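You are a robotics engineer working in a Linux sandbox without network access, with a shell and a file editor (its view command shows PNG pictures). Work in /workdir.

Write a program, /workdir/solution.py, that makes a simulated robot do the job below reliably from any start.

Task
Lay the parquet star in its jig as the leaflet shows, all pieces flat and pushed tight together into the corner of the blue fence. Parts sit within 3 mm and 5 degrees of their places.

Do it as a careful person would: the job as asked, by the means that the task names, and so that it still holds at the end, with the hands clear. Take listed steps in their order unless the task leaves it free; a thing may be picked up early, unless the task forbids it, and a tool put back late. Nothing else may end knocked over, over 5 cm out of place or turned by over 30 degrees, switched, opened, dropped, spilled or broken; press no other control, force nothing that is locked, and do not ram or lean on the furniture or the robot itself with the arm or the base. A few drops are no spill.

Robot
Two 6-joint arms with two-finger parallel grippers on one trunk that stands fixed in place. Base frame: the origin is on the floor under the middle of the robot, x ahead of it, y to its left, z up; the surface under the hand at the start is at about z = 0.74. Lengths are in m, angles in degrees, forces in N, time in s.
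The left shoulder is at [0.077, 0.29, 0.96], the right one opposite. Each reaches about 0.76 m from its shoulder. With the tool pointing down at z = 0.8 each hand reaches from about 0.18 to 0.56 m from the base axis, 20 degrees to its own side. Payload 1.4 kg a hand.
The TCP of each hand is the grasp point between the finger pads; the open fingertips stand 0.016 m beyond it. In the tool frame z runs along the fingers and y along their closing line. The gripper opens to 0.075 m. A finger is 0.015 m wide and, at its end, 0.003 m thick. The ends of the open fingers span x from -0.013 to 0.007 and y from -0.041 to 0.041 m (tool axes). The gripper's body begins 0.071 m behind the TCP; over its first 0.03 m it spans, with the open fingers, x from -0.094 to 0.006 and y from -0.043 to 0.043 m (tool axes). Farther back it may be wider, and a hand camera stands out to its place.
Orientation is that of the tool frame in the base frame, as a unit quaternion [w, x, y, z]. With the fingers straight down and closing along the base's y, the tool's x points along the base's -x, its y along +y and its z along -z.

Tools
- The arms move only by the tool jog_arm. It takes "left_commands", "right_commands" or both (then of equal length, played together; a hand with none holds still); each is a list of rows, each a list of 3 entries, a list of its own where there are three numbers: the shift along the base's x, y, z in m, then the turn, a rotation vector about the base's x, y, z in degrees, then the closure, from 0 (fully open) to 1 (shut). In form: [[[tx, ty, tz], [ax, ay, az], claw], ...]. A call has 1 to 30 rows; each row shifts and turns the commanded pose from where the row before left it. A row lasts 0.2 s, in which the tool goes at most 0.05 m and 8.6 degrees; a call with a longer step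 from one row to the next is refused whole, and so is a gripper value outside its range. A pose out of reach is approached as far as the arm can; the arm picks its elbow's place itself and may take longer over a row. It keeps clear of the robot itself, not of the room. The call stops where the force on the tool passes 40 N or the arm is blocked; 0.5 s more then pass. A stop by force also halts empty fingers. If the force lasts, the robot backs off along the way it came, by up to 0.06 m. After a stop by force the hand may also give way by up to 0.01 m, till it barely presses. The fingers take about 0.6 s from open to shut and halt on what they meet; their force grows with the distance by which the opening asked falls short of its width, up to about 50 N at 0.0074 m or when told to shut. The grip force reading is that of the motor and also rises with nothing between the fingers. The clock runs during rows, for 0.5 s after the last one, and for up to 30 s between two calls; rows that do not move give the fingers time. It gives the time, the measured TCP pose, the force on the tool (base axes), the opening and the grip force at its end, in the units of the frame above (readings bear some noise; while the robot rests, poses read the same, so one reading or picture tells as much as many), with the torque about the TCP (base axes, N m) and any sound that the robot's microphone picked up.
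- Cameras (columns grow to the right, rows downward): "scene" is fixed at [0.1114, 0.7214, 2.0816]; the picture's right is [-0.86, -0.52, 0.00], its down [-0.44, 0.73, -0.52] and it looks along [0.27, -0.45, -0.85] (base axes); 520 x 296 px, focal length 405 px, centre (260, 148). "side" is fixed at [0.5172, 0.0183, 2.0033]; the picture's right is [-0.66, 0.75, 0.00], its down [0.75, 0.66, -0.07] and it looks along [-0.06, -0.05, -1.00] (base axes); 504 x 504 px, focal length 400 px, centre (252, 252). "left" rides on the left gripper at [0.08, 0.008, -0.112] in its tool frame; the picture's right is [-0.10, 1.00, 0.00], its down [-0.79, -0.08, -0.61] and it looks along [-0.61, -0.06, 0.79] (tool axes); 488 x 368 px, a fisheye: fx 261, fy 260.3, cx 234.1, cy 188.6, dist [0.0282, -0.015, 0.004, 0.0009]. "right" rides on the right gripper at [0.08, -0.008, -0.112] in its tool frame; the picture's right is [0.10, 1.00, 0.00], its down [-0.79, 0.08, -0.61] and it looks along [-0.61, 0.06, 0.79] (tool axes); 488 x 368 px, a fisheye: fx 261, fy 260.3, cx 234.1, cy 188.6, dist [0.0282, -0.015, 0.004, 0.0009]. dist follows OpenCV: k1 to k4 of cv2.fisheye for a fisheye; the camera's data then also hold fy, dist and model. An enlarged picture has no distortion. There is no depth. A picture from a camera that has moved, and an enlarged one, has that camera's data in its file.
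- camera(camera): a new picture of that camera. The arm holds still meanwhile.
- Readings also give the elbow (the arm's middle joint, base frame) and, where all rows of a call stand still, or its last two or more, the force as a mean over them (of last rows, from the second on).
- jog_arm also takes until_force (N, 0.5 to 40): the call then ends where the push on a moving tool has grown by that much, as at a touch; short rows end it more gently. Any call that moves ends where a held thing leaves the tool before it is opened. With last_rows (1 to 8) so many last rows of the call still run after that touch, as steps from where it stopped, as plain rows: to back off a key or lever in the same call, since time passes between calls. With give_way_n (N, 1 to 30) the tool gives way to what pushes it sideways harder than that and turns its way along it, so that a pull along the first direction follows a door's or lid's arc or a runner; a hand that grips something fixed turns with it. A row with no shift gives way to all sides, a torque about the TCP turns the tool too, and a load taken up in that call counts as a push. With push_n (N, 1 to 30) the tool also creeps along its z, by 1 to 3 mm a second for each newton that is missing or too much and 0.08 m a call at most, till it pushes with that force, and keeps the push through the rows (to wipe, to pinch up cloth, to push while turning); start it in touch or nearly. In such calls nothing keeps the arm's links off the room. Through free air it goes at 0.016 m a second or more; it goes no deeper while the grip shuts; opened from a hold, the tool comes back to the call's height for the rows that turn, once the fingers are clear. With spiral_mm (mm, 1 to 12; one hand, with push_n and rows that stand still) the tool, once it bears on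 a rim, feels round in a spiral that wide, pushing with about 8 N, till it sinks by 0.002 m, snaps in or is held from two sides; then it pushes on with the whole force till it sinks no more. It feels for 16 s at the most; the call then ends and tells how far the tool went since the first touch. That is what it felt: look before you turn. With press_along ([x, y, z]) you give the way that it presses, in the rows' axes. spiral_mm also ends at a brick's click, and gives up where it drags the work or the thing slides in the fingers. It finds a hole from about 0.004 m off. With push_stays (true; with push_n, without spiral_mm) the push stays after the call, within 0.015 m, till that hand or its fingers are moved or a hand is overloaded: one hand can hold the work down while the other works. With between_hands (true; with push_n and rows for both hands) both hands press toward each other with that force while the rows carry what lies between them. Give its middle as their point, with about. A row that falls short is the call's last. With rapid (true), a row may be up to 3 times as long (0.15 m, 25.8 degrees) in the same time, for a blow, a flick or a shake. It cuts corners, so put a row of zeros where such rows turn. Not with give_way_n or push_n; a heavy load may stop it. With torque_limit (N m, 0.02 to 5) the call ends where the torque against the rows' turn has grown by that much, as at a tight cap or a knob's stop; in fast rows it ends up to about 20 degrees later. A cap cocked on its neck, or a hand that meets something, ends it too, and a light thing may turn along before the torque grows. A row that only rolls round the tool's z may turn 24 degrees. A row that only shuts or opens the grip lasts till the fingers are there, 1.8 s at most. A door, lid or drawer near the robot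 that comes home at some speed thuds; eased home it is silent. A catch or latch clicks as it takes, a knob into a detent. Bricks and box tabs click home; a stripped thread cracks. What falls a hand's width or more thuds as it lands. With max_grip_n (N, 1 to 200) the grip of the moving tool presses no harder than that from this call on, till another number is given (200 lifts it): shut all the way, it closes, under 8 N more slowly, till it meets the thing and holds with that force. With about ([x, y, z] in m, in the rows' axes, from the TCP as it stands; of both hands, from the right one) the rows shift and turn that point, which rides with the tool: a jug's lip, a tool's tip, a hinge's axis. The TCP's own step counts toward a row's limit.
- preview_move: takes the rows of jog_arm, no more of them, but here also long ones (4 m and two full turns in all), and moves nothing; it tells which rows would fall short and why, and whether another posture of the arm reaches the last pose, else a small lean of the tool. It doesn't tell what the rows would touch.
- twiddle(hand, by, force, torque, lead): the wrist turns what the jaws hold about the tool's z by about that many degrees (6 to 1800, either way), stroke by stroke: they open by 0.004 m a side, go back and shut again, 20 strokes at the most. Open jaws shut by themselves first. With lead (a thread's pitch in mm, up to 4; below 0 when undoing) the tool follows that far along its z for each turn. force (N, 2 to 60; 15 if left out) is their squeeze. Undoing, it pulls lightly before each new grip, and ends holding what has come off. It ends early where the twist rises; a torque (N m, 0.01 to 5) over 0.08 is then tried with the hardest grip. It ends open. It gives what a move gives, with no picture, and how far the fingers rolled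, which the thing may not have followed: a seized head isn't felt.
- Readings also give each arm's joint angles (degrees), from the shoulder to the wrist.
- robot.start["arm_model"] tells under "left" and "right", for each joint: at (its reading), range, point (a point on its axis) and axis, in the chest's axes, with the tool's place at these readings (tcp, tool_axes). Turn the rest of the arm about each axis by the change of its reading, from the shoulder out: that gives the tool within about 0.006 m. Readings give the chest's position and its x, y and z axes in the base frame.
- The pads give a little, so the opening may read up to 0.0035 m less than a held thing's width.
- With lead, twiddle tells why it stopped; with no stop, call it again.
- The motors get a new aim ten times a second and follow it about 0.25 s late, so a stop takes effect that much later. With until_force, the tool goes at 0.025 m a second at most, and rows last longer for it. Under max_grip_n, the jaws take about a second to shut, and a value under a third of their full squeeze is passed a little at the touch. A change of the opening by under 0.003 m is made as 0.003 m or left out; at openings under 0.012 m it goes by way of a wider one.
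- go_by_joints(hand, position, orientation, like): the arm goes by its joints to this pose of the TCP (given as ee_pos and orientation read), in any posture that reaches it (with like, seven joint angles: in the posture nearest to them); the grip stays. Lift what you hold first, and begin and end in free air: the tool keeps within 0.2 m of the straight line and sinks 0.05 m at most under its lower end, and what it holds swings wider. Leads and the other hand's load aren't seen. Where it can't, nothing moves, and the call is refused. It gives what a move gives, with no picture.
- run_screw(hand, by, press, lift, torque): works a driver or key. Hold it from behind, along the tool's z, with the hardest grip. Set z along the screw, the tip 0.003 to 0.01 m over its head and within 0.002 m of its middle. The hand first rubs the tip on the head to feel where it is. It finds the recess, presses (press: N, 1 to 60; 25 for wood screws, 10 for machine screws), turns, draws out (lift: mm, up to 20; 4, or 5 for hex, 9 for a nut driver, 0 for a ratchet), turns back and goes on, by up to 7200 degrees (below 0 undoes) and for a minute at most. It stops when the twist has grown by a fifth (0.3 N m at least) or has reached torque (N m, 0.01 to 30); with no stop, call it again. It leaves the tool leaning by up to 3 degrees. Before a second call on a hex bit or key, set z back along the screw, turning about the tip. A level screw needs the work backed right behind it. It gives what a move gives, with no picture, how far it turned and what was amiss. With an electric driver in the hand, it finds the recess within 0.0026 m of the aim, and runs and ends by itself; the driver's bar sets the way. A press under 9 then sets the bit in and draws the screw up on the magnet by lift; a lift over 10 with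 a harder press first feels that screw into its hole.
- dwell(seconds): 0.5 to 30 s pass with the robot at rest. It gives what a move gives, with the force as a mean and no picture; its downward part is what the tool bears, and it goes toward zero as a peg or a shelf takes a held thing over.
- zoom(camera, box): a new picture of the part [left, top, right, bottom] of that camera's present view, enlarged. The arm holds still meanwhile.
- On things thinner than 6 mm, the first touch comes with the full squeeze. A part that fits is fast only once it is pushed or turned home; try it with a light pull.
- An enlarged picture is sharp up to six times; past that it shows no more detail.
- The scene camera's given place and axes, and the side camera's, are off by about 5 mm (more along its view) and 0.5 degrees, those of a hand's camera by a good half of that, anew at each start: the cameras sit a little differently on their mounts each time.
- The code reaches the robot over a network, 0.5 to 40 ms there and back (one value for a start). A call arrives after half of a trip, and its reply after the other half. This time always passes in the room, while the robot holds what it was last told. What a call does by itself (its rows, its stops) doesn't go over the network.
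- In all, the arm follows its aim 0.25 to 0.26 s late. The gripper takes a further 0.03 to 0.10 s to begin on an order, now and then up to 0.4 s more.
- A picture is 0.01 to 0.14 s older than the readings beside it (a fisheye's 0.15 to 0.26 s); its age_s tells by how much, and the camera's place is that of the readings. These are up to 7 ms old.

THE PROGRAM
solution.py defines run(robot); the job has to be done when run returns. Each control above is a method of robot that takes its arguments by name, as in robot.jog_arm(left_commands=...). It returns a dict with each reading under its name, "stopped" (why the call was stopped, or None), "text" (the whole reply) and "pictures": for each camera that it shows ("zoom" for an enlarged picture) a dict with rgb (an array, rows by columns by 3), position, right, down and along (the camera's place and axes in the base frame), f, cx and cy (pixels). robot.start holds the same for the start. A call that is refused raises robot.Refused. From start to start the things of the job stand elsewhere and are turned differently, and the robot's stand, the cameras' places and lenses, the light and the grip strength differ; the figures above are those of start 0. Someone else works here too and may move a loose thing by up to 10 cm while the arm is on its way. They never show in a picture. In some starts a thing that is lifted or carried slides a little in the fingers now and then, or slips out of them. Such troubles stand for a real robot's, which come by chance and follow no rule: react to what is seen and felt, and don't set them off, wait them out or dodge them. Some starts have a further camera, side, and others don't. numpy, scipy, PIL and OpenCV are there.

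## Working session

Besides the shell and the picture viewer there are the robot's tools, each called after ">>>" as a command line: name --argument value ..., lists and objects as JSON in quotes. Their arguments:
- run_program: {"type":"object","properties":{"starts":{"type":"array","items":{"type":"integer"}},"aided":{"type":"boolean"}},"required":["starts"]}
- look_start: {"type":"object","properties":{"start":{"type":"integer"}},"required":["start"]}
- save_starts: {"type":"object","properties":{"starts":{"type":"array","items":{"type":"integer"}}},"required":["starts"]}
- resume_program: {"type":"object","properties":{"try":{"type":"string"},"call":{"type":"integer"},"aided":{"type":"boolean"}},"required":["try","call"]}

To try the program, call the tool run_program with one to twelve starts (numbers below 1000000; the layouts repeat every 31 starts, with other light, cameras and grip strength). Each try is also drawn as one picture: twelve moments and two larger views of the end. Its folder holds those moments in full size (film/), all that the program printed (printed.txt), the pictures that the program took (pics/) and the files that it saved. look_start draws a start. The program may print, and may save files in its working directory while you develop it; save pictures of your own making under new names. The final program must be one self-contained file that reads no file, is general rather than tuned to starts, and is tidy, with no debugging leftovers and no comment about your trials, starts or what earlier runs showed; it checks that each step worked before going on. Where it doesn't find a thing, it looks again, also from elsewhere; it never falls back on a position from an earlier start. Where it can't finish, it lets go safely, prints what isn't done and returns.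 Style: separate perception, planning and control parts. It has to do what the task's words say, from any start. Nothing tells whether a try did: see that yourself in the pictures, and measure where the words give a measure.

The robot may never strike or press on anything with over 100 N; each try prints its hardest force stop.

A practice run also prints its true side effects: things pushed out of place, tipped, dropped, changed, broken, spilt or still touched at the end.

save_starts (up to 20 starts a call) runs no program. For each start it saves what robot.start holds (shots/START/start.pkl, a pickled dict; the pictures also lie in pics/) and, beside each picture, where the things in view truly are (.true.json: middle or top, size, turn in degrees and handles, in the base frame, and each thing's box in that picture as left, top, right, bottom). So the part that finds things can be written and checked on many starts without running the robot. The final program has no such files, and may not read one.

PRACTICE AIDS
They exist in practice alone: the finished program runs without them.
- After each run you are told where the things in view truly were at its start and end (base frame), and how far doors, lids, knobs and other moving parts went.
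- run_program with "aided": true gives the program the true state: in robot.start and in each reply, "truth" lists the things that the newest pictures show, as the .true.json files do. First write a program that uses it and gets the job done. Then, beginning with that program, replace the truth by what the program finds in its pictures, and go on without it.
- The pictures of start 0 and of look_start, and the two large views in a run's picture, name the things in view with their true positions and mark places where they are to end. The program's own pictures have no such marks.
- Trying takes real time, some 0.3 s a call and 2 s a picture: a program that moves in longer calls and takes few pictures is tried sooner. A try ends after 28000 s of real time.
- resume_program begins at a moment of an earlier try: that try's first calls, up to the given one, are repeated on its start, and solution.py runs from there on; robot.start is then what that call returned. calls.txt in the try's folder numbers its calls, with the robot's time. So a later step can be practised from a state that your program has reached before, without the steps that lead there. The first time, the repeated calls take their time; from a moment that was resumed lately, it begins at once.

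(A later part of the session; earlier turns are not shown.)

```bash
cd /workdir; cat src/c_vision.py
```

```text
from b_robot import *

# ======================================================================================
# Perception: pictures, finding shapes in them, fitting their edges
# ======================================================================================

FAINT_EDGE = 0.08
PLAN_PIXEL = 2 * MM


def hidden(points, eye, planes):
    """Which points lie behind one of the convex solids given by planes (solid, plane, 4)."""
    if not len(planes):
        return np.zeros(len(points), bool)
    at_point = planes[..., :3] @ points.T + planes[..., 3:] + 0.3 * MM
    change = (planes[..., :3] @ eye + planes[..., 3] + 0.3 * MM)[..., None] - at_point
    crossing = -at_point / np.where(change == 0, 1e-12, change)
    enters = np.where(change < 0, crossing, 0).max(1)
    leaves = np.where(change < 0, 1, crossing).min(1)
    return (np.maximum(enters, 0) < np.minimum(leaves, 1)).any(0)


def likeness(colours, shape):
    """How much colours look like a shape's wood or paint, from 0 to 1. Light and sheen change
    brightness and saturation more than hue."""
    saturation = length(shape.colour[1:])
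    red, yellow = shape.colour[1:] / saturation
    spreads = np.array([[0.4], [0.11 + 0.2 * saturation], [0.13 + 0.05 * saturation]])
    measure = np.float32([(1, 0, 0), (0, red, yellow), (0, -yellow, red)] / spreads)
    return 1 / (1 + (((colours - shape.colour) @ measure.T) ** 2).sum(-1) ** 2 / 4)


class View:
    """A picture with its lens. `camera` is where it was taken from, as far as that is known."""

    def __init__(self, picture):
        left, _, right = np.linalg.svd(np.stack([picture["right"], picture["down"], picture["along"]], 1))
        self.reported = self.camera = frame(picture["position"], left @ right)
        self.focal = np.array([picture["f"], picture.get("fy", picture["f"])])
        self.centre = np.array([picture["cx"], picture["cy"]]) - 0.5
        self.fisheye = picture["dist"] if picture.get("model") == "fisheye" else None
        self.size = np.array(picture["rgb"].shape[1::-1])
        red, green, blue = cv2.split(np.log(picture["rgb"].astype(np.float32) + 12))
        colours = np.dstack([(red + green + blue) / 3, 2.5 * (red - green), red + green - 2 * blue])
        self.colours = cv2.GaussianBlur(colours, (0, 0), 0.7)
        self.blockers = np.zeros((0, 6, 4))

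    def pixels(self, local):
        """Pixel positions of points given in the camera's frame."""
        if self.fisheye is None:
            return local[..., :2] / np.maximum(local[..., 2:], 1e-4) * self.focal + self.centre
        off_axis = length(local[..., :2]) + 1e-12
        angle = np.arctan2(off_axis, local[..., 2])
        radius = angle * np.polyval([*self.fisheye[::-1], 1], np.minimum(angle, 1.5) ** 2)
        return local[..., :2] * (radius / off_axis)[..., None] * self.focal + self.centre

    def local(self, points):
        return apply(inverse(self.camera), points)

    def sample(self, pixels):
        grid = pixels.astype(np.float32).reshape(len(pixels), -1, 2)
        values = cv2.remap(self.colours, grid, None, cv2.INTER_LINEAR, borderMode=cv2.BORDER_REPLICATE)
        return values.reshape(pixels.shape[:-1] + (3,))

    def shows(self, local, solids=()):
        """Which points of the camera's frame are in the picture and not behind a solid."""
        pixels = self.pixels(local)
        seen = ((pixels > 4) & (pixels < self.size - 5)).all(-1) & (local[:, 2] > 0.45 * length(local))
        seen[seen] = ~hidden(local[seen], np.zeros(3), np.concatenate([self.blockers, *solids]))
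        return seen

    def nearest_edges(self, pixels, across, reach):
        """For each pixel the offset of the likeliest edge along `across`, and that edge's strength."""
        offsets = np.arange(-reach - 1.5, reach + 1.6, 0.5)
        sideways = across[:, None, None, ::-1] * (1, -1) * np.array([-1.5, 0, 1.5])[:, None]
        profile = self.sample(pixels[:, None, None] + offsets[:, None, None] * across[:, None, None] + sideways).mean(2)
        step, offsets = length(profile[:, 4:] - profile[:, :-4]), offsets[3:-3]
        before, here, after = step[:, :-2], step[:, 1:-1], step[:, 2:]
        merit = ((here >= before) & (here > after)) * np.sqrt(here) * np.exp(-(offsets / reach) ** 2)
        best = np.arange(len(step)), merit.argmax(1)
        shift = (before - after)[best] / np.minimum((before - 2 * here + after)[best], -1e-6) / 4
        return offsets[best[1]] + np.clip(shift, -0.5, 0.5), here[best] * (merit[best] > 0)


class PlanView:
    """A rectangle of a view as seen from above at one height, in which flat tops are searched."""

    def __init__(self, view, low, high, height):
        self.origin = np.asarray(low, float)
        axes = [np.arange(a, b, PLAN_PIXEL) for a, b in zip(low, high)]
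        self.grid = np.stack(np.meshgrid(*axes, indexing="ij"), -1)
        local = view.local(raised(self.grid, height))
        coarse = local[1::3, 1::3]
        seen = view.shows(coarse.reshape(-1, 3)).reshape(coarse.shape[:2])
        self.seen = cv2.resize(seen.astype(np.float32), local.shape[1::-1]) > 0.8
        self.colours = cv2.GaussianBlur(view.sample(view.pixels(local)), (0, 0), 0.6)
        down, right = np.gradient(self.colours, axis=(0, 1))
        xx, xy, yy = (down * down).sum(2), (down * right).sum(2), (right * right).sum(2)
        grain = np.dstack([xx - yy, 2 * xy]) * (self.seen / (xx + yy + FAINT_EDGE**2))[..., None]
        self.grain = cv2.GaussianBlur(grain, (0, 0), 0.8).reshape(-1, 2)

    def best_poses(self, shape, allowed, yaws, handicap=None):
        """Poses apart from each other, with the origin on an allowed pixel, at which a shape's top
        fits; the best comes first. handicap(poses) is taken off their scores."""
        width = self.seen.shape[1]
        colour = np.where(self.seen, likeness(self.colours, shape), 0.45).ravel()
        places = np.flatnonzero(allowed)[:, None]
        scores = []
        for yaw in yaws:
            rim, core = (np.rint(rotated(points, yaw) / PLAN_PIXEL).astype(int) @ (width, 1)
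                         for points in (shape.rim, shape.core))
            wanted = direction(2 * (shape.rim_bearings + yaw)) * shape.rim_weights[:, None] / shape.rim_weights.sum()
            wanted = wanted.astype(np.float32).ravel()
            edges = self.grain.take(places + rim, 0, mode="clip").reshape(len(places), -1) @ wanted
            scores.append(edges + 0.6 * colour.take(places + core, mode="clip").mean(1))
        scores = np.array(scores)
        poses = np.c_[self.grid.reshape(-1, 2)[places[:, 0]], np.asarray(yaws)[scores.argmax(0)]]
        scores = scores.max(0) - (handicap(poses) if handicap else 0)
        while scores.max() > 0.55:
            pose = poses[scores.argmax()]
            yield pose
            same = outside(poses[:, :2], placed(shape.outline, pose)) < 0
            scores[same & (abs(wrap(poses[:, 2] - pose[2], np.pi)) < 20 * DEG) | (length(poses[:, :2] - pose[:2]) < 8 * MM)] = 0

    def likely_places(self, shape, free, most=1500):
        """The free pixels whose surroundings look most like the middle of such a piece."""
        colour = likeness(self.colours, shape) * (self.seen & free)
        inner = cv2.GaussianBlur(colour, (0, 0), 3)
        merit = (inner > 0.45) * (inner - 0.6 * cv2.blur(colour, (27, 27)))
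        merit[::2, ::2] = merit[1::2, 1::2] = 0
        return merit > max(0.1, np.partition(merit.ravel(), -most)[-most])


@dataclass
class Edges:
    """Points on the edges of several bodies, each in the frame of the body that owns it."""
    points: np.ndarray
    tangents: np.ndarray
    weights: np.ndarray
    owners: np.ndarray

    @classmethod
    def visible(cls, view, shapes, frames, solids=()):
        """The edges that a view shows of shapes at these frames of the camera."""
        solids = [*solids, *(shape.planes @ inverse(at) for shape, at in zip(shapes, frames))]
        parts = [(s.edge_points, s.edge_tangents, s.edge_weights, np.full(len(s.edge_points), i))
                 for i, s in enumerate(shapes)]
        edges = cls(*map(np.concatenate, zip(*parts)))
        return edges.select(view.shows(edges.moved(frames)[0], solids))

    def select(self, which):
        return Edges(self.points[which], self.tangents[which], self.weights[which], self.owners[which])

    def moved(self, frames):
        frames = np.asarray(frames)[self.owners]
        rotation = frames[:, :3, :3]
        return (np.einsum("nij,nj->ni", rotation, self.points) + frames[:, :3, 3],
                np.einsum("nij,nj->ni", rotation, self.tangents))

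    def drawn(self, view, frames):
        """The points in the camera's frame, their pixels, and the edges' normals in the picture."""
        local, tangents = self.moved(frames)
        pixels = view.pixels(local)
        run = view.pixels(local + 1e-4 * tangents) - pixels
        return local, pixels, run[:, ::-1] * (1, -1) / (length(run)[:, None] + 1e-12)

    def support(self, view, frames):
        """For each point, how clearly the picture has an edge right there, from 0 to 1."""
        local, pixels, across = self.drawn(view, frames)
        offset, strength = view.nearest_edges(pixels, across, 2)
        slack = 0.9 + 0.4 * MM * view.focal[0] / length(local)
        return strength**2 / (strength**2 + FAINT_EDGE**2) / (1 + (offset / slack) ** 4)

    def rate(self, view, frames):
        """The mean support of one body's edges at each of many frames."""
        count = len(self.points)
        copies = self.select(np.tile(np.arange(count), len(frames)))
        copies.owners = np.repeat(np.arange(len(frames)), count)
        return copies.support(view, frames).reshape(len(frames), count) @ self.weights / self.weights.sum()


def fit_edges(view, edges, model, mean, covariance, reaches, start=None, guide=None):
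    """Updates a Gaussian estimate of parameters so that modelled edges meet those of the picture.

    model(parameters) gives the bodies' frames in the camera's frame, also for a stack of
    parameter vectors. Each round looks for edges within its reach in pixels. With `guide`, the edges are drawn to these frames instead.
    """
    state = (mean if start is None else start).copy()
    prior = np.linalg.inv(covariance)
    for reach in reaches:
        frames = model(state)
        local, pixels, across = edges.drawn(view, frames)
        if guide is None:
            offset, strength = view.nearest_edges(pixels, across, reach)
        else:
            offset, strength = ((edges.drawn(view, guide)[1] - pixels) * across).sum(1), 1.0
        slope = np.stack([((view.pixels(local + 1e-6 * e) - pixels) * across).sum(1) for e in np.eye(3)], 1) / 1e-6
        moves = (model(state + 1e-6 * np.eye(len(state))) - frames) @ inverse(frames) / 1e-6
        twists = moves[:, :, [0, 1, 2, 2, 0, 1], [3, 3, 3, 1, 2, 0]].transpose(1, 2, 0)
        jacobian = np.einsum("ni,nik->nk", np.c_[slope, np.cross(local, slope)], twists[edges.owners])
        noise = np.hypot(0.4, 0.2 * MM * view.focal[0] / length(local)) * max(1, reach / 4)
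        trust = edges.weights * strength**2 / (strength**2 + FAINT_EDGE**2) / noise**2
        step = np.zeros(len(state))
        for width in (6, 3, 2, 1.5, 1.5):
            weights = trust / (1 + ((offset - jacobian @ step) / (width * noise)) ** 2) ** 2
            information = prior + jacobian.T @ (jacobian * weights[:, None])
            step = np.linalg.solve(information, jacobian.T @ (weights * offset) + prior @ (mean - state))
        state += step
    return state, np.linalg.inv(information)


def refine_pose(view, shape, pose, level, solids):
    """Fits a lying shape to the picture's edges near pose."""
    def model(state):
        return (inverse(view.camera) @ lying(state, level))[..., None, :, :]

    edges = Edges.visible(view, [shape], model(pose), solids)
    if len(edges.points) < 12:
        return pose
    return fit_edges(view, edges, model, pose, np.diag([5 * MM, 5 * MM, 6 * DEG]) ** 2, (4, 3))[0]


def slide_strip(view, pose, level, solids, reach):
    """Shifts a strip along its length to where its ends show best; gives how well they do."""
    edges = Edges.visible(view, [STRIP], [inverse(view.camera) @ lying(pose, level)], solids)
    ends = edges.select(abs(edges.tangents[:, 1]) > 0.5)
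    if len(ends.points) < 4:
        return pose, 0.0
    poses = compose(pose, np.outer(np.arange(-reach, reach, 1.5 * MM), (1, 0, 0)))
    rates = ends.rate(view, inverse(view.camera) @ lying(poses, level))
    return poses[rates.argmax()], rates.max()


def fit_piece(view, shape, pose, level, solids):
    """Like refine_pose, but a strip may also lie farther along or the other way round."""
    pose = refine_pose(view, shape, pose, level, solids)
    if shape is not STRIP:
        return pose
    pose, _ = max((slide_strip(view, pose + flip * HALF_TURN, level, solids, 45 * MM) for flip in (0, 1)), key=lambda fit: fit[1])
    return refine_pose(view, shape, pose, level, solids)


def appraise(view, shape, local, solids):
    """The share of a shape's top that is in view, and how well the picture bears it out there."""
    core = apply(local, raised(shape.core, shape.height))
    seen = view.shows(core, solids)
    edges = Edges.visible(view, [shape], [local], solids)
    if seen.sum() < 3 or len(edges.points) < 10:
        return 0.0, 0.0
    support = edges.support(view, [local])
    outline = np.average(support, weights=edges.weights)
    return seen.mean(), outline * np.sqrt(likeness(view.sample(view.pixels(core[seen])), shape).mean())
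```

```bash
cd /workdir; cat src/d_world.py
```

```text
from c_vision import *

# ======================================================================================
# Perception: the estimate of where the arms and the things truly are
# ======================================================================================

# Per arm: joint offsets and gains, sag under load, the tool's length, camera mount, shoulder
# mount, passing joint errors, and the noise of one picture's pose.
OFFSETS, GAINS, SAG, STRETCH, MOUNT, BASE, PASSING, JITTER = (
    slice(a, b) for a, b in itertools.pairwise((0, 6, 12, 15, 16, 22, 28, 34, 40)))
ARM_SPREAD = np.r_[[2 * DEG] * 6, [0.01] * 6, 0.02, 0.02, 0.06, 5 * MM, [3 * MM] * 3, [0.3 * DEG] * 3,
                   [8 * MM] * 3, [0.3 * DEG] * 3, [0.15 * DEG] * 3, [0.3 * DEG] * 3, [0.5 * MM] * 3, [0.1 * DEG] * 3]
USUAL_JOINTS = np.array([0, 20, 90, 60, 90, 0]) * DEG
UNSURE = np.array([10 * MM, 10 * MM, 10 * DEG])
TABLE_AREA = np.array([(0.12, -0.76), (0.92, 0.76)])
SURE_SCORE, FAIR_SCORE = 0.62, 0.45


def joint_errors(joints, parameters):
    """By how much the joints truly stand beyond their readings."""
    _, lift, elbow, bend, _, _ = np.moveaxis(joints, -1, 0)
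    levers = np.sin(np.stack([lift, lift + elbow - ELBOW_STRAIGHT, lift + elbow + bend], -1)) * (0.85, 0.5, 0.16)
    errors = parameters[..., OFFSETS] + parameters[..., PASSING] + parameters[..., GAINS] * (joints - USUAL_JOINTS)
    errors[..., 1:4] += parameters[..., SAG] * np.cumsum(levers[..., ::-1], -1)[..., ::-1]
    return errors


def mountings(hand, parameters):
    """The errors of an arm's frames at its two ends."""
    return (frame(shoulder(hand)) @ nudge(parameters[..., BASE]) @ frame(-shoulder(hand)),
            frame(parameters[..., STRETCH] * (0, 0, 1)))


def true_tool(hand, joints, parameters):
    base, end = mountings(hand, parameters)
    return base @ forward(hand, joints + joint_errors(joints, parameters)) @ end


def camera_on_hand(view, mount, opening):
    """The error of a hand camera's mount and its covariance, from the fingers' outline."""
    lines = [along((line + (0, opening / 2, 0)) * (1, side, 1), 2 * MM) for line in FINGER_OUTLINE for side in (1, -1)]
    points, tangents, legs = map(np.concatenate, zip(*lines))
    edges = Edges(points, tangents, np.where(legs < 3 * MM, 3.0, 0.4), np.zeros(len(legs), int))

    def model(state):
        return inverse(mount @ nudge(state))[..., None, :, :]

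    shifts = [np.r_[x, y, 0, 0, 0, 0] * MM for x in range(-8, 9) for y in range(-8, 9)]
    start = max(shifts, key=lambda shift: edges.support(view, model(shift)) @ edges.weights)
    return fit_edges(view, edges, model, np.zeros(6), np.diag(ARM_SPREAD[MOUNT] ** 2), (4, 3, 2), start)


class Thing:
    """The jig or a piece. Its pose is part of the world's state."""

    def __init__(self, world, shape):
        self.world, self.shape = world, shape
        self.index = len(world.state) + np.arange(3)
        self.level = TABLE
        self.present = True
        self.in_hand = False
        self.score = 0.0
        self.sightings = 0
        self.misses = 0.0
        self.seen_at = -1

    def sighted(self, score):
        self.score, self.seen_at, self.misses = score, self.world.pictures, 0.0
        self.sightings += 1

    @property
    def pose(self):
        return self.world.state[self.index]

    @property
    def frame(self):
        return lying(self.pose, self.level)

    @property
    def outline(self):
        return placed(self.shape.outline, self.pose)


@dataclass
class Load:
    """A piece in a hand, with its frame in that of the tool."""
    piece: Thing
    grasp: np.ndarray
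    score: float = 0.0

    @property
    def corners(self):
        return apply(self.grasp, raised(self.piece.shape.outline, 0))


class Leaflet:
    """The leaflet behind the jig, which the hands must not touch. It shows as a bright plate."""

    def __init__(self):
        self.places = np.array(list(itertools.product(np.arange(70, 141, 7) * MM, np.arange(-200, 1, 7) * MM,
                                                      np.arange(-12, 13, 2.4) * DEG)))
        self.evidence = -1e-3 * length(self.places - self.places.mean(0))
        rim, tangents, _ = along(np.array([(-1, 0.4), (-1, 0), (1, 0), (1, 0.4)]) * (LEAFLET_WIDTH / 2, LEAFLET_HEIGHT), 0.022)
        inward = tangents[:, ::-1] * (-5 * MM, 5 * MM)
        across, up = np.vstack([rim + inward, rim - inward]).T
        self.probes = np.c_[up * np.cos(LEAFLET_SLOPE), across, 5 * MM + up * np.sin(LEAFLET_SLOPE)]

    def watch(self, view, jig):
        local = apply(inverse(view.camera) @ lying(compose(jig.pose, self.places), TABLE), self.probes)
        seen = view.shows(local.reshape(-1, 3)).reshape(len(local), 2, -1).all(1)
        inner, outer = view.sample(view.pixels(local))[..., 0].reshape(len(local), 2, -1).swapaxes(0, 1)
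        self.evidence += (np.tanh((inner - np.maximum(outer, -0.1)) / 0.25) * seen).sum(1)

    def outline(self, jig):
        pose = compose(jig.pose, self.places[self.evidence.argmax()])
        return placed(box(-10 * MM, 0.2, -LEAFLET_WIDTH / 2 - 4 * MM, LEAFLET_WIDTH / 2 + 4 * MM), pose)

    def planes(self, jig):
        outline = self.outline(jig)
        face = np.r_[normals(outline)[3] * np.sin(LEAFLET_SLOPE), np.cos(LEAFLET_SLOPE)]
        return np.vstack([prism_planes(outline, 0, TABLE + LEAFLET_HEIGHT), np.r_[face, -face @ raised(outline[0], TABLE + 5 * MM)]])


class World:
    """One Kalman filter over both arms' errors and the poses of all things found so far."""

    def __init__(self, start):
        self.state = np.zeros(2 * len(ARM_SPREAD))
        self.covariance = np.diag(np.tile(ARM_SPREAD, 2) ** 2)
        self.arms = dict(zip(HANDS, np.arange(len(self.state)).reshape(2, -1)))
        self.mounts, self.last_joints, self.white, self.spots = {}, {}, {}, []
        self.jig, self.leaflet, self.pieces, self.pictures = None, Leaflet(), [], 0
        self.rng, self.surprised, self.mishaps = np.random.default_rng(0), False, []
        for hand in HANDS:
            tool = read_tool(start, hand)
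            self.mounts[hand] = inverse(tool) @ View(start["pictures"][hand]).reported
            self.last_joints[hand] = backward(hand, tool)

    # ---- the arms

    def tool(self, hand, reading):
        """Where the tool truly is when it reads as this frame."""
        return true_tool(hand, backward(hand, reading), self.state[self.arms[hand]])

    def joints_for(self, hand, tools):
        """The joint readings at which the tool truly is at these frames."""
        parameters = self.state[self.arms[hand]]
        base, end = mountings(hand, parameters)
        wanted = backward(hand, inverse(base) @ tools @ inverse(end))
        return wanted - joint_errors(wanted - joint_errors(wanted, parameters), parameters)

    def camera(self, hand, joints, parameters):
        return (true_tool(hand, joints, parameters) @ self.mounts[hand]
                @ nudge(parameters[..., MOUNT] + parameters[..., JITTER]))

    def calibrate_mount(self, hand, view, opening):
        self.restart(self.arms[hand][MOUNT], *camera_on_hand(view, self.mounts[hand], opening))

    def restart(self, index, mean, covariance):
        self.state[index] = mean
        self.covariance[index], self.covariance[:, index] = 0, 0
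        self.covariance[np.ix_(index, index)] = covariance

    def arm_moved(self, hand, joints):
        """Lets the passing errors of the last picture fade with the way that the arm has gone."""
        index = self.arms[hand][PASSING]
        kept = 0.9 * np.exp(-np.linalg.norm(joints - self.last_joints[hand]) / 0.6)
        self.state[index] *= kept
        self.covariance[index] *= kept
        self.covariance[:, index] *= kept
        self.covariance[index, index] += (1 - kept**2) * ARM_SPREAD[PASSING] ** 2
        self.restart(self.arms[hand][JITTER], 0, np.diag(ARM_SPREAD[JITTER] ** 2))
        self.last_joints[hand] = joints

    # ---- the things

    @property
    def things(self):
        return [thing for thing in [self.jig, *self.pieces] if thing and thing.present]

    @property
    def work_area(self):
        """A polygon that lies on the table for certain, as it spans what has been seen lying there."""
        return cv2.convexHull(np.float32(self.spots))[:, 0].astype(float)

    def note_area(self):
        self.spots += [corner for piece in self.pieces if piece.present for corner in piece.outline]
        self.spots += list(placed(BOARD_OUTLINE, self.jig.pose))

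    def level_at(self, point):
        return BOARD if self.jig and outside(point, placed(BOARD_OUTLINE, self.jig.pose)) < 0 else TABLE

    def add(self, shape):
        thing = Thing(self, shape)
        self.state, self.covariance = np.pad(self.state, (0, 3)), np.pad(self.covariance, (0, 3))
        if shape is JIG:
            self.jig = thing
        else:
            self.pieces.append(thing)
        return thing

    def put(self, thing, pose, spread=UNSURE):
        """Notes that a thing now lies about here."""
        self.restart(thing.index, pose, np.diag(spread**2))
        thing.level = TABLE if thing is self.jig else self.level_at(pose[:2])
        thing.present, thing.in_hand = True, False

    def loosen(self, thing, spread):
        self.covariance[thing.index, thing.index] += spread**2

    def find_held(self, view, shape, grasp):
        """Where in the tool's frame a view shows the piece that was gripped at `grasp`."""
        def model(state):
            return (inverse(view.mount) @ nudge(state) @ grasp)[..., None, :, :]

        edges = Edges.visible(view, [shape], model(np.zeros(6)))
        spread = np.array([5 * MM, 0.7 * MM, 5 * MM, 1 * DEG, 6 * DEG, 1 * DEG])
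        tries = np.array([(x, 0, z, 0, swing, 0) for x, z in itertools.product(np.arange(-2, 2.1, 0.4), repeat=2)
                          for swing in (-1, 0, 1)])
        start = spread * tries[np.argmax(edges.rate(view, model(spread * tries)[:, 0]) - 0.02 * length(tries))]
        state, _ = fit_edges(view, edges, model, np.zeros(6), np.diag(spread**2), (5, 4, 3), start)
        return nudge(state) @ grasp, edges.rate(view, model(state))[0]

    def solids(self, view, but=None):
        return [thing.shape.planes @ inverse(thing.frame) @ view.camera for thing in self.things if thing is not but]

    def appraise(self, view, thing):
        return appraise(view, thing.shape, inverse(view.camera) @ thing.frame, self.solids(view, but=thing))

    # ---- taking in a picture

    def observe(self, hand, view, reading, opening, load=None):
        """Updates the arm's errors, its load and the things in view from one picture of its camera."""
        joints = backward(hand, reading)
        self.arm_moved(hand, joints)
        self.pictures += 1
        parameters = self.state[self.arms[hand]]
        view.camera = self.camera(hand, joints, parameters)
        view.mount = self.mounts[hand] @ nudge(parameters[MOUNT])
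        view.blockers = gripper_planes(opening) @ view.mount
        if load:
            grasp, load.score = self.find_held(view, load.piece.shape, load.grasp)
            load.grasp = grasp if load.score > FAIR_SCORE else load.grasp
            planes = (load.piece.shape.planes - (0, 0, 0, 3 * MM)) @ inverse(load.grasp) @ view.mount
            view.blockers = np.concatenate([view.blockers, planes])
        self.balance_colours(hand, view)
        if self.jig is None and not self.discover_jig(hand, view):
            return
        self.judge(hand, view, self.register(hand, view, joints))
        self.discover_pieces(hand, view)

    def register(self, hand, view, joints):
        """Fits the estimate to a view and gives the share in view and the score of each thing.

        Where the camera's place is vague or the fit poor, it is tried from several guesses.
        """
        mean, covariance, fleeting = self.state, self.covariance, self.arms[hand][np.r_[PASSING, JITTER]]
        things = self.nearby(view)
        vague = min((self.doubt(hand, thing)[:2].max() for thing in things), default=0) > 9 * MM
        fits = []
        for attempt in range(20 if vague else 5):
            self.covariance = covariance.copy()
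            self.covariance[fleeting, fleeting] *= 25 if attempt and not vague else 1
            if attempt:
                self.state = self.rng.multivariate_normal(mean, self.covariance, method="eigh")
            if attempt > 9:
                self.state = max(fits, key=lambda fit: fit[0])[1] + 0.4 * (self.state - mean)
            view.camera = self.camera(hand, joints, self.state[self.arms[hand]])
            matches, self.state = self.match(hand, view, things), mean
            self.align(hand, view, joints, matches, (9, 7, 5, 4, 3, 2) if vague else (5, 4, 3, 2))
            verdicts = {thing: self.appraise(view, thing) for thing in things}
            weights = [share * (3 if thing is self.jig else 1) + 1e-6 for thing, (share, _) in verdicts.items()]
            quality = np.average([score for _, score in verdicts.values()], weights=weights) if things else 1
            fits.append((quality + 0.03 * (attempt == 0), self.state, self.covariance, view.camera, verdicts))
            if quality > SURE_SCORE and not vague:
                break
        self.surprised = max(fits, key=lambda fit: fit[0]) is not fits[0]
        quality, self.state, self.covariance, view.camera, verdicts = max(fits, key=lambda fit: fit[0])
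        if quality > FAIR_SCORE:
            return verdicts
        self.state, self.covariance, view.camera = mean, covariance, self.camera(hand, joints, mean[self.arms[hand]])
        return {thing: self.appraise(view, thing) for thing in things}

    def balance_colours(self, hand, view):
        """Shifts a view's colours so that the bare table is zero."""
        grid = np.stack(np.meshgrid(np.arange(0.27, 0.72, 0.008), np.arange(-0.6, 0.6, 0.008)), -1).reshape(-1, 2)
        for thing in self.things:
            grid = grid[outside(grid, placed(BOARD_OUTLINE, thing.pose) if thing is self.jig else thing.outline) > 0.02]
        local = view.local(raised(grid, TABLE))
        local = local[view.shows(local) & (length(local) < 0.55)]
        if len(local) > 250 or hand not in self.white:
            colours = view.sample(view.pixels(local))
            greyest = colours[colours[:, 1:].sum(1) <= np.percentile(colours[:, 1:].sum(1), 60)]
            white = np.median(greyest, 0)
            self.white[hand] = 0.5 * (white + self.white.get(hand, white))
        view.colours = view.colours - self.white[hand]

    def search(self, view, shape, pose, level, reach, swing):
        """The best fit of a shape within reach and swing of a pose, if there is any."""
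        margin = reach + shape.radius + 8 * MM
        plan = PlanView(view, pose[:2] - margin, pose[:2] + margin, level + shape.height)
        step = min(4 * DEG, 4 * MM / shape.radius)
        yaws = pose[2] + step * np.arange(-round(swing / step), round(swing / step) + 1)
        allowed = length(plan.grid - pose[:2]) < reach
        if reach > 40 * MM:
            allowed[::2] = allowed[:, ::2] = False
        return next(plan.best_poses(shape, allowed, yaws, lambda poses: 0.2 * (length(poses[:, :2] - pose[:2]) / reach) ** 2), None)

    def discover_jig(self, hand, view):
        pose = self.search(view, JIG, np.array([0.61, 0.1, 0]), TABLE, 0.22, 8 * DEG)
        if pose is None or appraise(view, JIG, inverse(view.camera) @ lying(refine_pose(view, JIG, pose, TABLE, []), TABLE), [])[1] < 0.3:
            return False
        self.put_by(hand, self.add(JIG), pose, 2 * UNSURE)
        return True

    def apparent_shift(self, hand, thing):
        """How a thing seems to shift for a hand's camera with each of that arm's errors."""
        index = self.arms[hand]
        cameras = self.camera(hand, self.last_joints[hand], self.state[index] + 1e-6 * np.eye(len(index) + 1, len(index)))
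        seen = flat_pose(cameras[-1] @ inverse(cameras) @ thing.frame)
        return wrap(seen[:-1] - seen[-1]).T / 1e-6

    def doubt(self, hand, thing):
        """The spread of a thing's pose as a hand's camera will see it."""
        index, slope = np.r_[self.arms[hand], thing.index], np.c_[self.apparent_shift(hand, thing), np.eye(3)]
        return np.sqrt(np.diag(slope @ self.covariance[np.ix_(index, index)] @ slope.T))

    def put_by(self, hand, thing, pose, spread):
        """Notes where a hand has seen or left a thing; the pose shares that arm's errors."""
        self.put(thing, pose, spread)
        slope = -self.apparent_shift(hand, thing)
        shared = slope @ self.covariance[self.arms[hand]]
        own = np.diag(spread**2) + shared[:, self.arms[hand]] @ slope.T
        self.covariance[thing.index], self.covariance[:, thing.index] = shared, shared.T
        self.covariance[np.ix_(thing.index, thing.index)] = own

    def nearby(self, view):
        """The things that are near enough to a view's camera, and in its picture, to be measured."""
        cores = {thing: view.local(apply(thing.frame, raised(thing.shape.core, thing.shape.height))) for thing in self.things}
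        return [thing for thing, core in cores.items() if length(core).min() < 0.48 and view.shows(core).mean() > 0.25]

    def match(self, hand, view, things):
        """For each of these things, the pose near the expected one at which it shows."""
        matches = {}
        for thing in things:
            spread = self.doubt(hand, thing)
            pose = self.search(view, thing.shape, thing.pose, thing.level, min(4 * MM + 3 * spread[:2].max(), 0.08),
                               min(2 * DEG + 2.5 * spread[2], 30 * DEG))
            if pose is not None:
                matches[thing] = pose
        return matches

    def align(self, hand, view, joints, matches, reaches):
        """The Kalman update, from the edges of the matched things."""
        if not matches:
            return
        arm, things = self.arms[hand], list(matches)
        index = np.concatenate([arm] + [thing.index for thing in things])
        levels, shapes = [thing.level for thing in things], [thing.shape for thing in things]

        def model(state):
            poses = state[..., len(arm):].reshape(state.shape[:-1] + (-1, 3))
            return inverse(self.camera(hand, joints, state[..., :len(arm)]))[..., None, :, :] @ lying(poses, levels)

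        mean, covariance = self.state[index], self.covariance[np.ix_(index, index)]
        guide = inverse(view.camera) @ lying(list(matches.values()), levels)
        edges = Edges.visible(view, shapes, guide)
        rough, _ = fit_edges(view, edges, model, mean, covariance, (60, 30, 12), guide=guide)
        state, narrowed = fit_edges(view, Edges.visible(view, shapes, model(rough)), model, mean, covariance, reaches, rough)
        gain = np.linalg.solve(covariance, self.covariance[index]).T
        self.state = self.state + gain @ (state - mean)
        self.covariance = self.covariance - gain @ (covariance - narrowed) @ gain.T
        self.covariance = (self.covariance + self.covariance.T) / 2
        view.camera = self.camera(hand, joints, self.state[arm])

    def judge(self, hand, view, verdicts):
        """Notes which things the view bears out, follows those that have shifted, drops those gone."""
        for thing, (share, score) in verdicts.items():
            ends_unsure = thing.shape is STRIP and thing.level == TABLE
            if thing is not self.jig and share > 0.5 and (ends_unsure or score < max(SURE_SCORE, thing.score - 0.15)):
                score = self.follow(hand, view, thing, score)
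            if share > 0.3 and score > FAIR_SCORE:
                thing.sighted(score)
            elif share > 0.6 and thing is not self.jig:
                sight = view.camera[:3, 3] - thing.frame[:3, 3]
                plain_view = length(sight) < 0.36 and sight[2] > 0.72 * length(sight)
                doubtful = thing.sightings < 2
                thing.misses += (1 if plain_view else 0.4 * doubtful) * (1 if score < 0.3 or doubtful else 0.5)
                thing.present = thing.misses < 1

    def follow(self, hand, view, piece, score):
        """Moves a piece to a pose close by that fits the view clearly better; gives its score."""
        pose = self.search(view, piece.shape, piece.pose, piece.level, 16 * MM, 20 * DEG)
        if pose is not None:
            solids = self.solids(view, but=piece)
            pose = fit_piece(view, piece.shape, pose, piece.level, solids)
            share, better = appraise(view, piece.shape, inverse(view.camera) @ lying(pose, piece.level), solids)
            if share > 0.4 and better > max(score + 0.08, FAIR_SCORE + 0.05):
                self.put_by(hand, piece, pose, UNSURE / 4)
                return better
        return score

    def discover_pieces(self, hand, view):
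        """Searches the part of the view that no known thing explains for pieces."""
        eye, board = view.camera[:2, 3], placed(BOARD_OUTLINE, self.jig.pose)
        low, high = np.maximum(eye - 0.36, TABLE_AREA[0]), np.minimum(eye + 0.36, TABLE_AREA[1])
        for level in (TABLE, BOARD):
            if level == BOARD:
                low, high = np.maximum(low, board.min(0) - 0.04), np.minimum(high, board.max(0) + 0.04)
            if (high - low).min() < 0.06:
                continue
            plan = PlanView(view, low, high, level + THICKNESS)
            free = (outside(plan.grid, board) < 0) == (level == BOARD)
            free &= length(raised(plan.grid, level) - view.camera[:3, 3]) < 0.46
            for piece in self.pieces:
                if piece.present:
                    free &= outside(plan.grid, piece.outline) > 2 * MM
            for shape in PIECE_SHAPES:
                self.discover(hand, view, plan, free, shape, level)

    def taken(self, level):
        """The outlines within which no further piece can lie at this level."""
        fixed = [BOARD_OUTLINE] if level == TABLE else FENCES
        return [placed(part, self.jig.pose) for part in fixed] + [piece.outline for piece in self.pieces if piece.present]

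    def discover(self, hand, view, plan, free, shape, level):
        places = plan.likely_places(shape, free)
        if not places.any():
            return
        yaws, taken = np.arange(0, shape.period, min(6 * DEG, 6 * MM / shape.radius)), self.taken(level)
        candidates = []
        for pose in itertools.islice(plan.best_poses(
                shape, places, yaws, lambda poses: least_gap(placed(shape.outline, poses), taken) < -12 * MM), 8):
            pose = fit_piece(view, shape, pose, level, self.solids(view))
            share, score = appraise(view, shape, inverse(view.camera) @ lying(pose, level), self.solids(view))
            if share > 0.7 and score > SURE_SCORE and (level == BOARD or self.on_table(view, shape, pose)):
                candidates.append((score, pose))
        for score, pose in sorted(candidates, key=lambda candidate: -candidate[0]):
            if least_gap(placed(shape.outline, pose), self.taken(level)) > -7 * MM:
                piece = self.identify(shape, pose)
                self.put_by(hand, piece, pose, UNSURE / 3)
                piece.sighted(score)

    def on_table(self, view, shape, pose):
        """Whether the ground that shows round a pose is mostly the table's."""
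        ring = view.local(raised(placed(along(closed(inset(shape.outline, -12 * MM)), 8 * MM)[0], pose), TABLE))
        ring = ring[view.shows(ring, self.solids(view) + [shape.planes @ inverse(lying(pose, TABLE)) @ view.camera])]
        if len(ring) < 8:
            return True
        colours = view.sample(view.pixels(ring))
        return np.mean((colours[:, 0] > -0.55) & (length(colours[:, 1:]) < 0.35)) > 0.62

    def identify(self, shape, pose):
        """The piece that has turned up at pose: the nearest that was lost, or else a new one."""
        lost = [piece for piece in self.pieces if piece.shape is shape and not piece.present and not piece.in_hand]
        return min(lost, key=lambda piece: length(piece.pose[:2] - pose[:2])) if lost else self.add(shape)
```

```bash
cd /workdir; cat src/e_slide.py; sed -n 1,250p src/f_plan.py
```

```text
from d_world import *

# ======================================================================================
# Planning: how pieces slide when the fingertips push them
# ======================================================================================

SLIDE_STEP = 2 * MM
WOOD_FRICTION, FINGER_FRICTION = 0.5, 0.35
FRICTION_RADIUS = 0.78
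FINGER_MOBILITY = 0.3
LONGEST_STRETCH = 5 * MM


def contacts(first, second):
    """For pairs of quadrilaterals: their gap, the normal toward the second, and the two points
    at which they meet first, with the gaps there."""
    rows = np.arange(len(first))
    both = np.stack([first, second], 1)
    across = normals(both)
    apart = ((across @ both[:, ::-1].swapaxes(-1, -2)).min(-1) - (across * both).sum(-1)).reshape(-1, 8)
    side, face = np.divmod(apart.argmax(1), 4)
    normal, start = across[rows, side, face], both[rows, side, face]
    facing = (across[rows, 1 - side] * normal[:, None]).sum(-1).argmin(1)
    ends = both[rows[:, None], 1 - side[:, None], (facing[:, None] + (0, 1)) % 4]
    span = length(both[rows, side, (face + 1) % 4] - start)[:, None]
    run = cross(normal[:, None], ends - start[:, None])
    kept = np.clip(run, 0, span)
    share = (kept - run[:, :1]) / np.minimum(run[:, 1:] - run[:, :1], -1e-9)
    points = ends[:, :1] + np.clip(share, 0, 1)[..., None] * (ends[:, 1:] - ends[:, :1])
    gaps = ((points - start[:, None]) * normal[:, None]).sum(-1) + (abs(share - 0.5) > 0.502)
    return apart.max(1), normal * (1 - 2 * side)[:, None], points, gaps


def contact_forces(jacobian, mobility, slack, friction, forces, rounds=40):
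    """Normal and frictional forces that keep the contacts from closing further."""
    response = (jacobian.multiply(mobility) @ jacobian.T).tocsr()
    rate = 1 / (abs(response) @ np.ones(len(slack)) + 1e-9)
    ahead, count = forces, len(friction)
    for _ in range(rounds):
        new = ahead - rate * (response @ ahead + slack)
        new[:count] = np.maximum(new[:count], 0)
        new[count:] = np.clip(new[count:], -friction * new[:count], friction * new[:count])
        ahead, forces = new + 0.8 * (new - forces), new
    return forces


def slide(shapes, poses, walls, prints, ways, steps, grippiness=1.0, parting=0.0):
    """Simulates pushes side by side and gives the poses as (push, step, piece, pose).

    Each push moves a pair of finger prints, held by a spring, along its way. Overlaps at the start
    are kept unless they are less than `parting`.
    """
    pushes, count = len(ways), len(shapes)
    outlines = np.array([shape.outline for shape in shapes] + list(walls))
    local = np.concatenate([np.broadcast_to(outlines, (pushes,) + outlines.shape), prints], 1)
    bodies = count + 2
    owner = np.r_[np.arange(count), [count] * len(walls), count + 1, count + 1].astype(int)
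    state = np.tile(np.vstack([poses, np.zeros((2, 3))]), (pushes, 1, 1))
    mobility = [SQUARE.area / shape.area * np.array([1, 1, (FRICTION_RADIUS * shape.radius) ** -2]) for shape in shapes]
    mobility = np.tile(np.r_[np.ravel(mobility), 0, 0, 0, FINGER_MOBILITY, FINGER_MOBILITY, 0], pushes)
    radii = np.array([shape.radius for shape in shapes] + [0, 0])
    first, second = np.array([(i, j) for i, j in itertools.combinations(range(len(owner)), 2)
                              if owner[i] != owner[j]]).T
    by_finger = owner[second] == count + 1
    friction = np.where(by_finger, FINGER_FRICTION, WOOD_FRICTION) * np.broadcast_to(grippiness, pushes)[:, None]
    resting = placed(local[0], state[0, owner])
    at_rest = np.where(by_finger, 0, gap(resting[first], resting[second]))
    apart, overlap = np.tile(at_rest, (pushes, 1)), at_rest * (at_rest < -parting)
    awake = np.tile((np.arange(bodies) == count + 1) | (parting > 0), (pushes, 1))
    forces = np.zeros((2, pushes, len(first), 2))
    history = [state[:, :count]]
    for step in range(1, steps + 1):
        push, pair = np.nonzero((apart < 2 * SLIDE_STEP) & (awake[:, owner[first]] | awake[:, owner[second]]))
        corners = [placed(local[push, part[pair]], state[push, owner[part[pair]]]) for part in (first, second)]
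        apart[push, pair], normal, points, gaps = contacts(*corners)
        row, end = np.nonzero(gaps < 2 * SLIDE_STEP)
        push, pair = push[row], pair[row]
        meeting = owner[np.c_[first[pair], second[pair]]]
        levers = points[row, end, None] - state[push[:, None], meeting, :2]
        axes = np.stack([normal[row], normal[row, ::-1] * (-1, 1)])[:, :, None] * np.array([[-1], [1]])
        entries = np.concatenate([axes, cross(levers, axes)[..., None]], -1)
        columns = np.broadcast_to(3 * (bodies * push[:, None] + meeting)[..., None] + np.arange(3), entries.shape)
        jacobian = sparse.csr_matrix((entries.ravel(), columns.ravel(), np.arange(0, entries.size + 1, 6)),
                                     shape=(2 * len(row), state.size))
        move = np.zeros_like(state)
        stretch = step * SLIDE_STEP * ways - state[:, -1, :2]
        move[:, -1, :2] = stretch * np.minimum(1, LONGEST_STRETCH / length(stretch))[:, None]
        slack = jacobian @ move.ravel() + np.r_[gaps[row, end] - overlap[pair], np.zeros(len(row))]
        found = contact_forces(jacobian, mobility, slack, friction[push, pair], forces[:, push, pair, end].ravel())
        forces[:] = 0
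        forces[:, push, pair, end] = found.reshape(2, -1)
        move += (mobility * (jacobian.T @ found)).reshape(state.shape)
        state = state + move
        swept = length(move[..., :2]) + abs(move[..., 2]) * radii
        awake |= swept > 0.02 * MM
        apart -= swept[:, owner[first]] + swept[:, owner[second]]
        history.append(state[:, :count])
    return np.stack(history, 1)


def part_overlaps(world):
    """Shifts the estimates of pieces on the board that reach a little into each other or the fence."""
    pieces = [piece for piece in world.pieces if piece.present and piece.level == BOARD]
    if pieces:
        fences, no_fingers = [placed(fence, world.jig.pose) for fence in FENCES], np.array([[box(8, 9, 8, 9)] * 2])
        poses = slide([piece.shape for piece in pieces], [piece.pose for piece in pieces], fences,
                      no_fingers, np.array([(1.0, 0)]), 3, grippiness=0, parting=3 * MM)[0, -1]
        for piece, pose in zip(pieces, poses):
            world.loosen(piece, pose - piece.pose)
            world.state[piece.index] = pose
from e_slide import *

# ======================================================================================
# Planning: free room, ways through the air and viewpoints
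# ======================================================================================

CRUISE = BOARD + THICKNESS + 15 * MM
FINGER_HEIGHT = 4.5 * MM
LEAST_JOINT_ROOM = 1 * DEG


class Room:
    """What the hands have to keep clear of."""

    def __init__(self, world, but=None):
        self.world = world
        self.pieces = [piece for piece in world.pieces if piece.present and piece is not but]
        self.board = placed(BOARD_OUTLINE, world.jig.pose)
        self.fences = [placed(fence, world.jig.pose) for fence in FENCES]
        self.prisms = ([(self.board, BOARD)] + [(fence, BOARD + FENCE_HEIGHT) for fence in self.fences]
                       + [(piece.outline, piece.level + THICKNESS) for piece in self.pieces])
        self.leaflet = world.leaflet.planes(world.jig)

    def walls(self, level):
        """The fixed things that stop a piece sliding at this level."""
        return self.fences if level == BOARD else [self.board, self.world.leaflet.outline(self.world.jig)]

    def piece_gap(self, shape, poses, level):
        others = [piece.outline for piece in self.pieces if piece.level + THICKNESS > level]
        return least_gap(placed(shape.outline, poses), self.walls(level) + others)

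    def finger_gap(self, postures, openings):
        gaps = np.full(postures.shape[:-1], np.inf)
        for level in {top for _, top in self.prisms}:
            prints, low = finger_prints(postures, openings, level + 2.5 * MM)
            apart = np.full(low.shape, np.inf)
            apart[low] = least_gap(prints[low], [outline for outline, top in self.prisms if top == level])
            gaps = np.minimum(gaps, apart.min(-1))
        return gaps

    def leaflet_gap(self, points):
        return (points @ self.leaflet[:, :3].T + self.leaflet[:, 3]).max(-1)

    def body_gap(self, postures, openings=MAX_OPENING):
        """The room between the gripper, but for its fingertips, and anything else."""
        tools = tool_frame(postures)
        points, fingers = apply(tools, BODY_POINTS), apply(tools[..., None, :, :], finger_corners(openings)[..., 0, :, :])
        gaps = np.minimum(points[..., 2] - TABLE, self.leaflet_gap(points))
        low = points[..., 2] < CRUISE
        points, apart = points[low], gaps[low]
        for outline, top in self.prisms:
            apart = np.minimum(apart, np.maximum(outside(points[:, :2], outline) - 6 * MM, points[:, 2] - top))
        gaps[low] = apart
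        return np.minimum(gaps.min(-1), self.leaflet_gap(fingers).min((-1, -2)))

    def joint_room(self, hand, postures):
        return arm_room(hand, self.world.joints_for(hand, tool_frame(postures))) - LEAST_JOINT_ROOM

    def misgiving(self, postures):
        """A cost for postures like those at which a hand has failed before."""
        costs = np.zeros(postures.shape[:-1])
        for failed in self.world.mishaps:
            costs += 3 * np.exp(-(length(postures[..., :3] - failed[:3]) / (10 * MM)) ** 2
                                - (length(wrap(postures[..., 3:] - failed[3:])) / (15 * DEG)) ** 2)
        return costs


def shifted(postures, by):
    by = np.asarray(by, float)
    return postures + np.pad(by, [(0, 0)] * (by.ndim - 1) + [(0, 6 - by.shape[-1])])


def cruising(postures, load=None):
    """The postures, raised as far as is needed to pass over the pieces."""
    points = np.vstack([HULL_POINTS, load.corners]) if load else HULL_POINTS
    lowest = apply(tool_frame(postures), points)[..., 2].min(-1)
    return shifted(postures, np.multiply.outer(np.maximum(CRUISE - lowest, 0), (0, 0, 1)))


def line(start, goal, stride):
    """Postures, one for each row, that lead straight to the goal with a gentle start and end."""
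    change = np.r_[goal[:3] - start[:3], wrap(goal[3:] - start[3:])]
    time = np.linspace(0, 1, 3 + int(max(length(change[:3]) / stride, abs(change[3:]).max() / (3 * DEG))))[1:]
    return start + np.outer(time**2 * (3 - 2 * time), change)


def route(world, hand, start, goal, load=None):
    """Postures, one for each row, that swing a hand smoothly about its shoulder to the goal."""
    middle = shoulder(hand)[:2]
    ends = np.array([start, goal])
    azimuths = bearing(ends[:, :2] - middle)
    ends[:, :2], ends[:, 3] = np.c_[azimuths, length(ends[:, :2] - middle)], wrap(ends[:, 3] - azimuths)
    span = (abs(ends[1] - ends[0]) / DEG * (1.5, 2.5, 2.5, 0.6, 1, 0.6)).max()
    room, options = Room(world) if world.jig else None, []
    for tuck in (0, 0.02, 0.05, 0.1, 0.16):
        time = np.linspace(0, 1, 3 + int(max(1.4 * np.sqrt(span), span / 3.5) + 40 * tuck))[1:]
        share = time**3 * (10 - 15 * time + 6 * time**2)
        path = ends[0] + np.outer(share, ends[1] - ends[0])
        radii = path[:, 1] - tuck * np.sin(np.pi * share)
        path[:, 3], path[:, :2] = path[:, 3] + path[:, 0], middle + radii[:, None] * direction(path[:, 0])
        path = cruising(path, load)
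        if room is None:
            return path
        points = apply(tool_frame(path[:-1]), np.vstack([HULL_POINTS, load.corners]) if load else HULL_POINTS)
        fault = max(3 * MM - room.leaflet_gap(points).min(), 0) + 0.1 * max(-room.joint_room(hand, path[:-1]).min() - 3 * DEG, 0)
        if fault == 0:
            return path
        options.append((fault, path))
    return min(options, key=lambda option: option[0])[1]


def viewpoint(world, hand, piece, near, shunned=()):
    """A posture, not far from `near` and unlike those shunned, that sees a piece steeply from above."""
    room = Room(world)
    points = raised(np.vstack([piece.pose[:2], piece.outline]), piece.level + THICKNESS)
    azimuth = bearing(piece.pose[:2] - shoulder(hand)[:2])
    headings = np.r_[azimuth + np.arange(-60, 61, 20) * DEG, near[3]]
    heading, tilt, beyond, height = np.array(list(itertools.product(
        headings, np.arange(-10, 41, 10) * DEG, np.arange(-0.16, 0.09, 0.02), (0.05, 0.08, 0.12, 0.17)))).T
    postures = posture(points[0] + raised(beyond[:, None] * direction(heading), height), heading, tilt)
    cameras = tool_frame(postures) @ world.mounts[hand]
    sight, local = points[0] - cameras[:, :3, 3], apply(inverse(cameras), points)
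    slant = np.arccos(-sight[:, 2] / length(sight))
    aside, above = np.moveaxis(np.arcsin(local[..., :2] / length(local)[..., None]) * (1, -1) / DEG, -1, 0)
    cut_off = np.maximum(np.maximum(abs(above - 22) - 14, abs(aside) - 44), 0)
    cost = ((slant / (25 * DEG)) ** 2 + ((length(sight) - 0.19) / 0.08) ** 2 + ((above[:, 0] - 20) / 7) ** 2
            + np.minimum(cut_off / 5, 1.5).sum(1)
            + length(postures[:, :3] - near[:3]) / 0.15 + abs(wrap(heading - near[3])) / (60 * DEG))
    for other in shunned:
        cost += 4 * np.exp(-(length(postures[:, :3] - other[:3]) / 0.06) ** 2 - (wrap(heading - other[3]) / (30 * DEG)) ** 2)
    cost += 1e3 * np.maximum(8 * DEG - room.joint_room(hand, postures), 0)
    best = np.argsort(cost)[:200]
    return postures[best[np.argmin(cost[best] + 1e4 * np.maximum(15 * MM - room.body_gap(postures[best]), 0))]]


# ======================================================================================
# Planning: gripping a piece and putting it down
# ======================================================================================

TILTS = np.array([-15, 0, 12, 24, 35, 45]) * DEG
GRIP_WIDTH = {MAPLE: SLANT, WALNUT: SLANT, SQUARE: SIDE, TRIANGLE: SLANT, STRIP: BORDER}
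RELEASE = 2.5 * MM
PUT_DOWN_OFFSETS = np.array([0, 3, 6, 9, 12, 15, 19, 24, 30, 38, 48, 60, 75, 95, 120]) * MM
SECOND_CARRY = 4.0


def grip_table(headings, shifts=(0,), middle=(0, 0)):
    """Rows of (x, y, heading, cost) in a piece's frame; a shift moves the grip along its heading."""
    return np.array([(*(middle + shift * MM * direction(heading * DEG)), heading * DEG, (shift / 22) ** 2)
                     for heading in headings for shift in shifts])


GRIPS = {MAPLE: grip_table((22.5, -22.5, 157.5, -157.5)), WALNUT: grip_table((22.5, -22.5, 157.5, -157.5)),
         SQUARE: grip_table((0, 90, 180, -90), (0, -14)), TRIANGLE: grip_table((0, 180), middle=(0, SLANT / 6)),
         STRIP: grip_table((0, 180), (0, -18, 18, -36))}


@dataclass
class Carry:
    """Grip a piece at one posture and put it down at a pose in the jig's frame."""
    hand: str
    piece: Thing
    posture: np.ndarray
    opening: float
    goal: np.ndarray
    final: bool
    cost: float


def grip_postures(shape, poses, level):
    """The postures that grip a piece lying at these poses, as (pose, grip, tilt, posture)."""
    headings = (poses[:, None, 2] + GRIPS[shape][:, 2])[..., None]
    lead = (9 * MM * TILTS - 3 * MM)[:, None] * direction(headings)
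    heights = level + FINGER_HEIGHT + 6 * MM * abs(np.sin(TILTS))
    return posture(raised(placed(GRIPS[shape][:, :2], poses)[:, :, None] + lead, heights), headings, TILTS)


def grip_costs(room, shape, poses, level, margin, clearance=0.5 * MM):
    """The cost of having the fingers, this far off, round a piece, as (pose, hand, grip, tilt)."""
    postures = grip_postures(shape, poses, level)
    spare = np.stack([room.joint_room(hand, postures) for hand in HANDS], 1)
    usable = (spare > 0).any(1)
    gaps = np.full(usable.shape, -1.0)
    gaps[usable] = room.finger_gap(postures[usable], GRIP_WIDTH[shape] + 2 * margin)
    usable &= gaps > clearance
    usable[usable] = room.body_gap(postures[usable], GRIP_WIDTH[shape] + 2 * margin) > 3 * MM
    costs = 2 * np.exp(-np.maximum(gaps - clearance, 0) / (2 * MM)) + room.misgiving(postures)
    costs = costs[:, None] + np.exp(-np.maximum(spare, 0) / (6 * DEG))
    return np.where(usable[:, None] & (spare > 0), costs, np.inf)


def alike(shape, poses):
    """The poses, with those in which the piece looks the same, as (turn, pose, xy and yaw)."""
    return poses + np.multiply.outer(np.arange(0, 6, shape.period), (0, 0, 1))[:, None]


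def put_down_choices(room, shape, target):
    """For each (hand, grip, tilt) the best pose from which the piece can slide to target, and its cost."""
    jig = room.world.jig.pose
    offsets = -np.array([(u, v, 0) for u, v in itertools.product(PUT_DOWN_OFFSETS, repeat=2)])
    way = compose(jig, target + np.linspace(1, 0, 10)[:, None, None] * offsets)
    gaps = room.piece_gap(shape, way, BOARD)
    usable = (gaps[0] > 2 * MM) & (gaps.min(0) > min(gaps[-1, 0], 0) - MM) & (outside(way[0, :, :2], room.board) < -16 * MM)
    if not usable.any():
        return None, np.full((len(HANDS), len(GRIPS[shape]), len(TILTS)), np.inf)
    costs = length(offsets) / (14 * MM) + 3 * np.exp(-np.maximum(gaps[0], 0) / (2.5 * MM))
    costs = costs[usable, None, None, None] + grip_costs(room, shape, way[0, usable], BOARD, RELEASE)
    return (target + offsets[usable])[costs.argmin(0)], costs.min(0)


def resting_places(room, shape, rng, count=160):
    """Poses, among the pieces' first places or on the board, at which one has room all round."""
    area = room.world.work_area
    poses = rng.uniform((*area.min(0), -np.pi), (*area.max(0), np.pi), (8000, 3))
    poses = poses[(length(poses[:, :2] - (0.2, 0)) < 0.42) & (outside(poses[:, :2], area) < -shape.radius / 3)]
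    on_board = outside(placed(shape.outline, poses), room.board).max(1) < 0.4 * shape.radius - 15 * MM
    for level, among in ((BOARD, poses[on_board]), (TABLE, poses[~on_board])):
        yield level, among[room.piece_gap(shape, among, level) > 15 * MM][:count]


def plan_carry(world, piece, target, rng, hands=tuple(HANDS), clearance=2.5 * MM):
    """The cheapest way to bring a piece near its target, if need be by way of a resting place.

    With no target, the piece is only taken off the board.
    """
    room, shape = Room(world, but=piece), piece.shape
    poses = alike(shape, piece.pose)[:, 0]
    handling = GRIPS[shape][:, 3, None] + 0.5 * ((TILTS - 10 * DEG) / (30 * DEG)) ** 2
    picks = grip_costs(room, shape, poses, piece.level, 3 * MM, clearance) + handling
    picks[:, [hand not in hands for hand in HANDS]] = np.inf
    if np.isinf(picks).all():
        return None
    options = []
    if target is not None:
        goals, puts = put_down_choices(room, shape, target)
        if goals is None:
            return None
        costs = picks + puts
        choice = np.unravel_index(costs.argmin(), costs.shape)
        options.append((costs[choice], choice, goals[choice[1:]], True))
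    if target is None or options[0][0] > (puts + handling).min() + SECOND_CARRY:
        for level, places in resting_places(room, shape, rng):
            if not len(places) or (target is None and level == BOARD):
                continue
            places = alike(shape, places)
            there = grip_costs(room, shape, places.reshape(-1, 3), level, 6 * MM).reshape(places.shape[:2] + picks.shape[1:])
            onward = 0 if target is None else (there + handling + puts).min((0, 2, 3, 4))
            onward = onward + SECOND_CARRY + length(places[0, :, :2] - (0.35, 0)) / 0.3
            costs = picks[None] + (there[0] + onward[:, None, None, None])[:, None]
            place, *choice = np.unravel_index(costs.argmin(), costs.shape)
```

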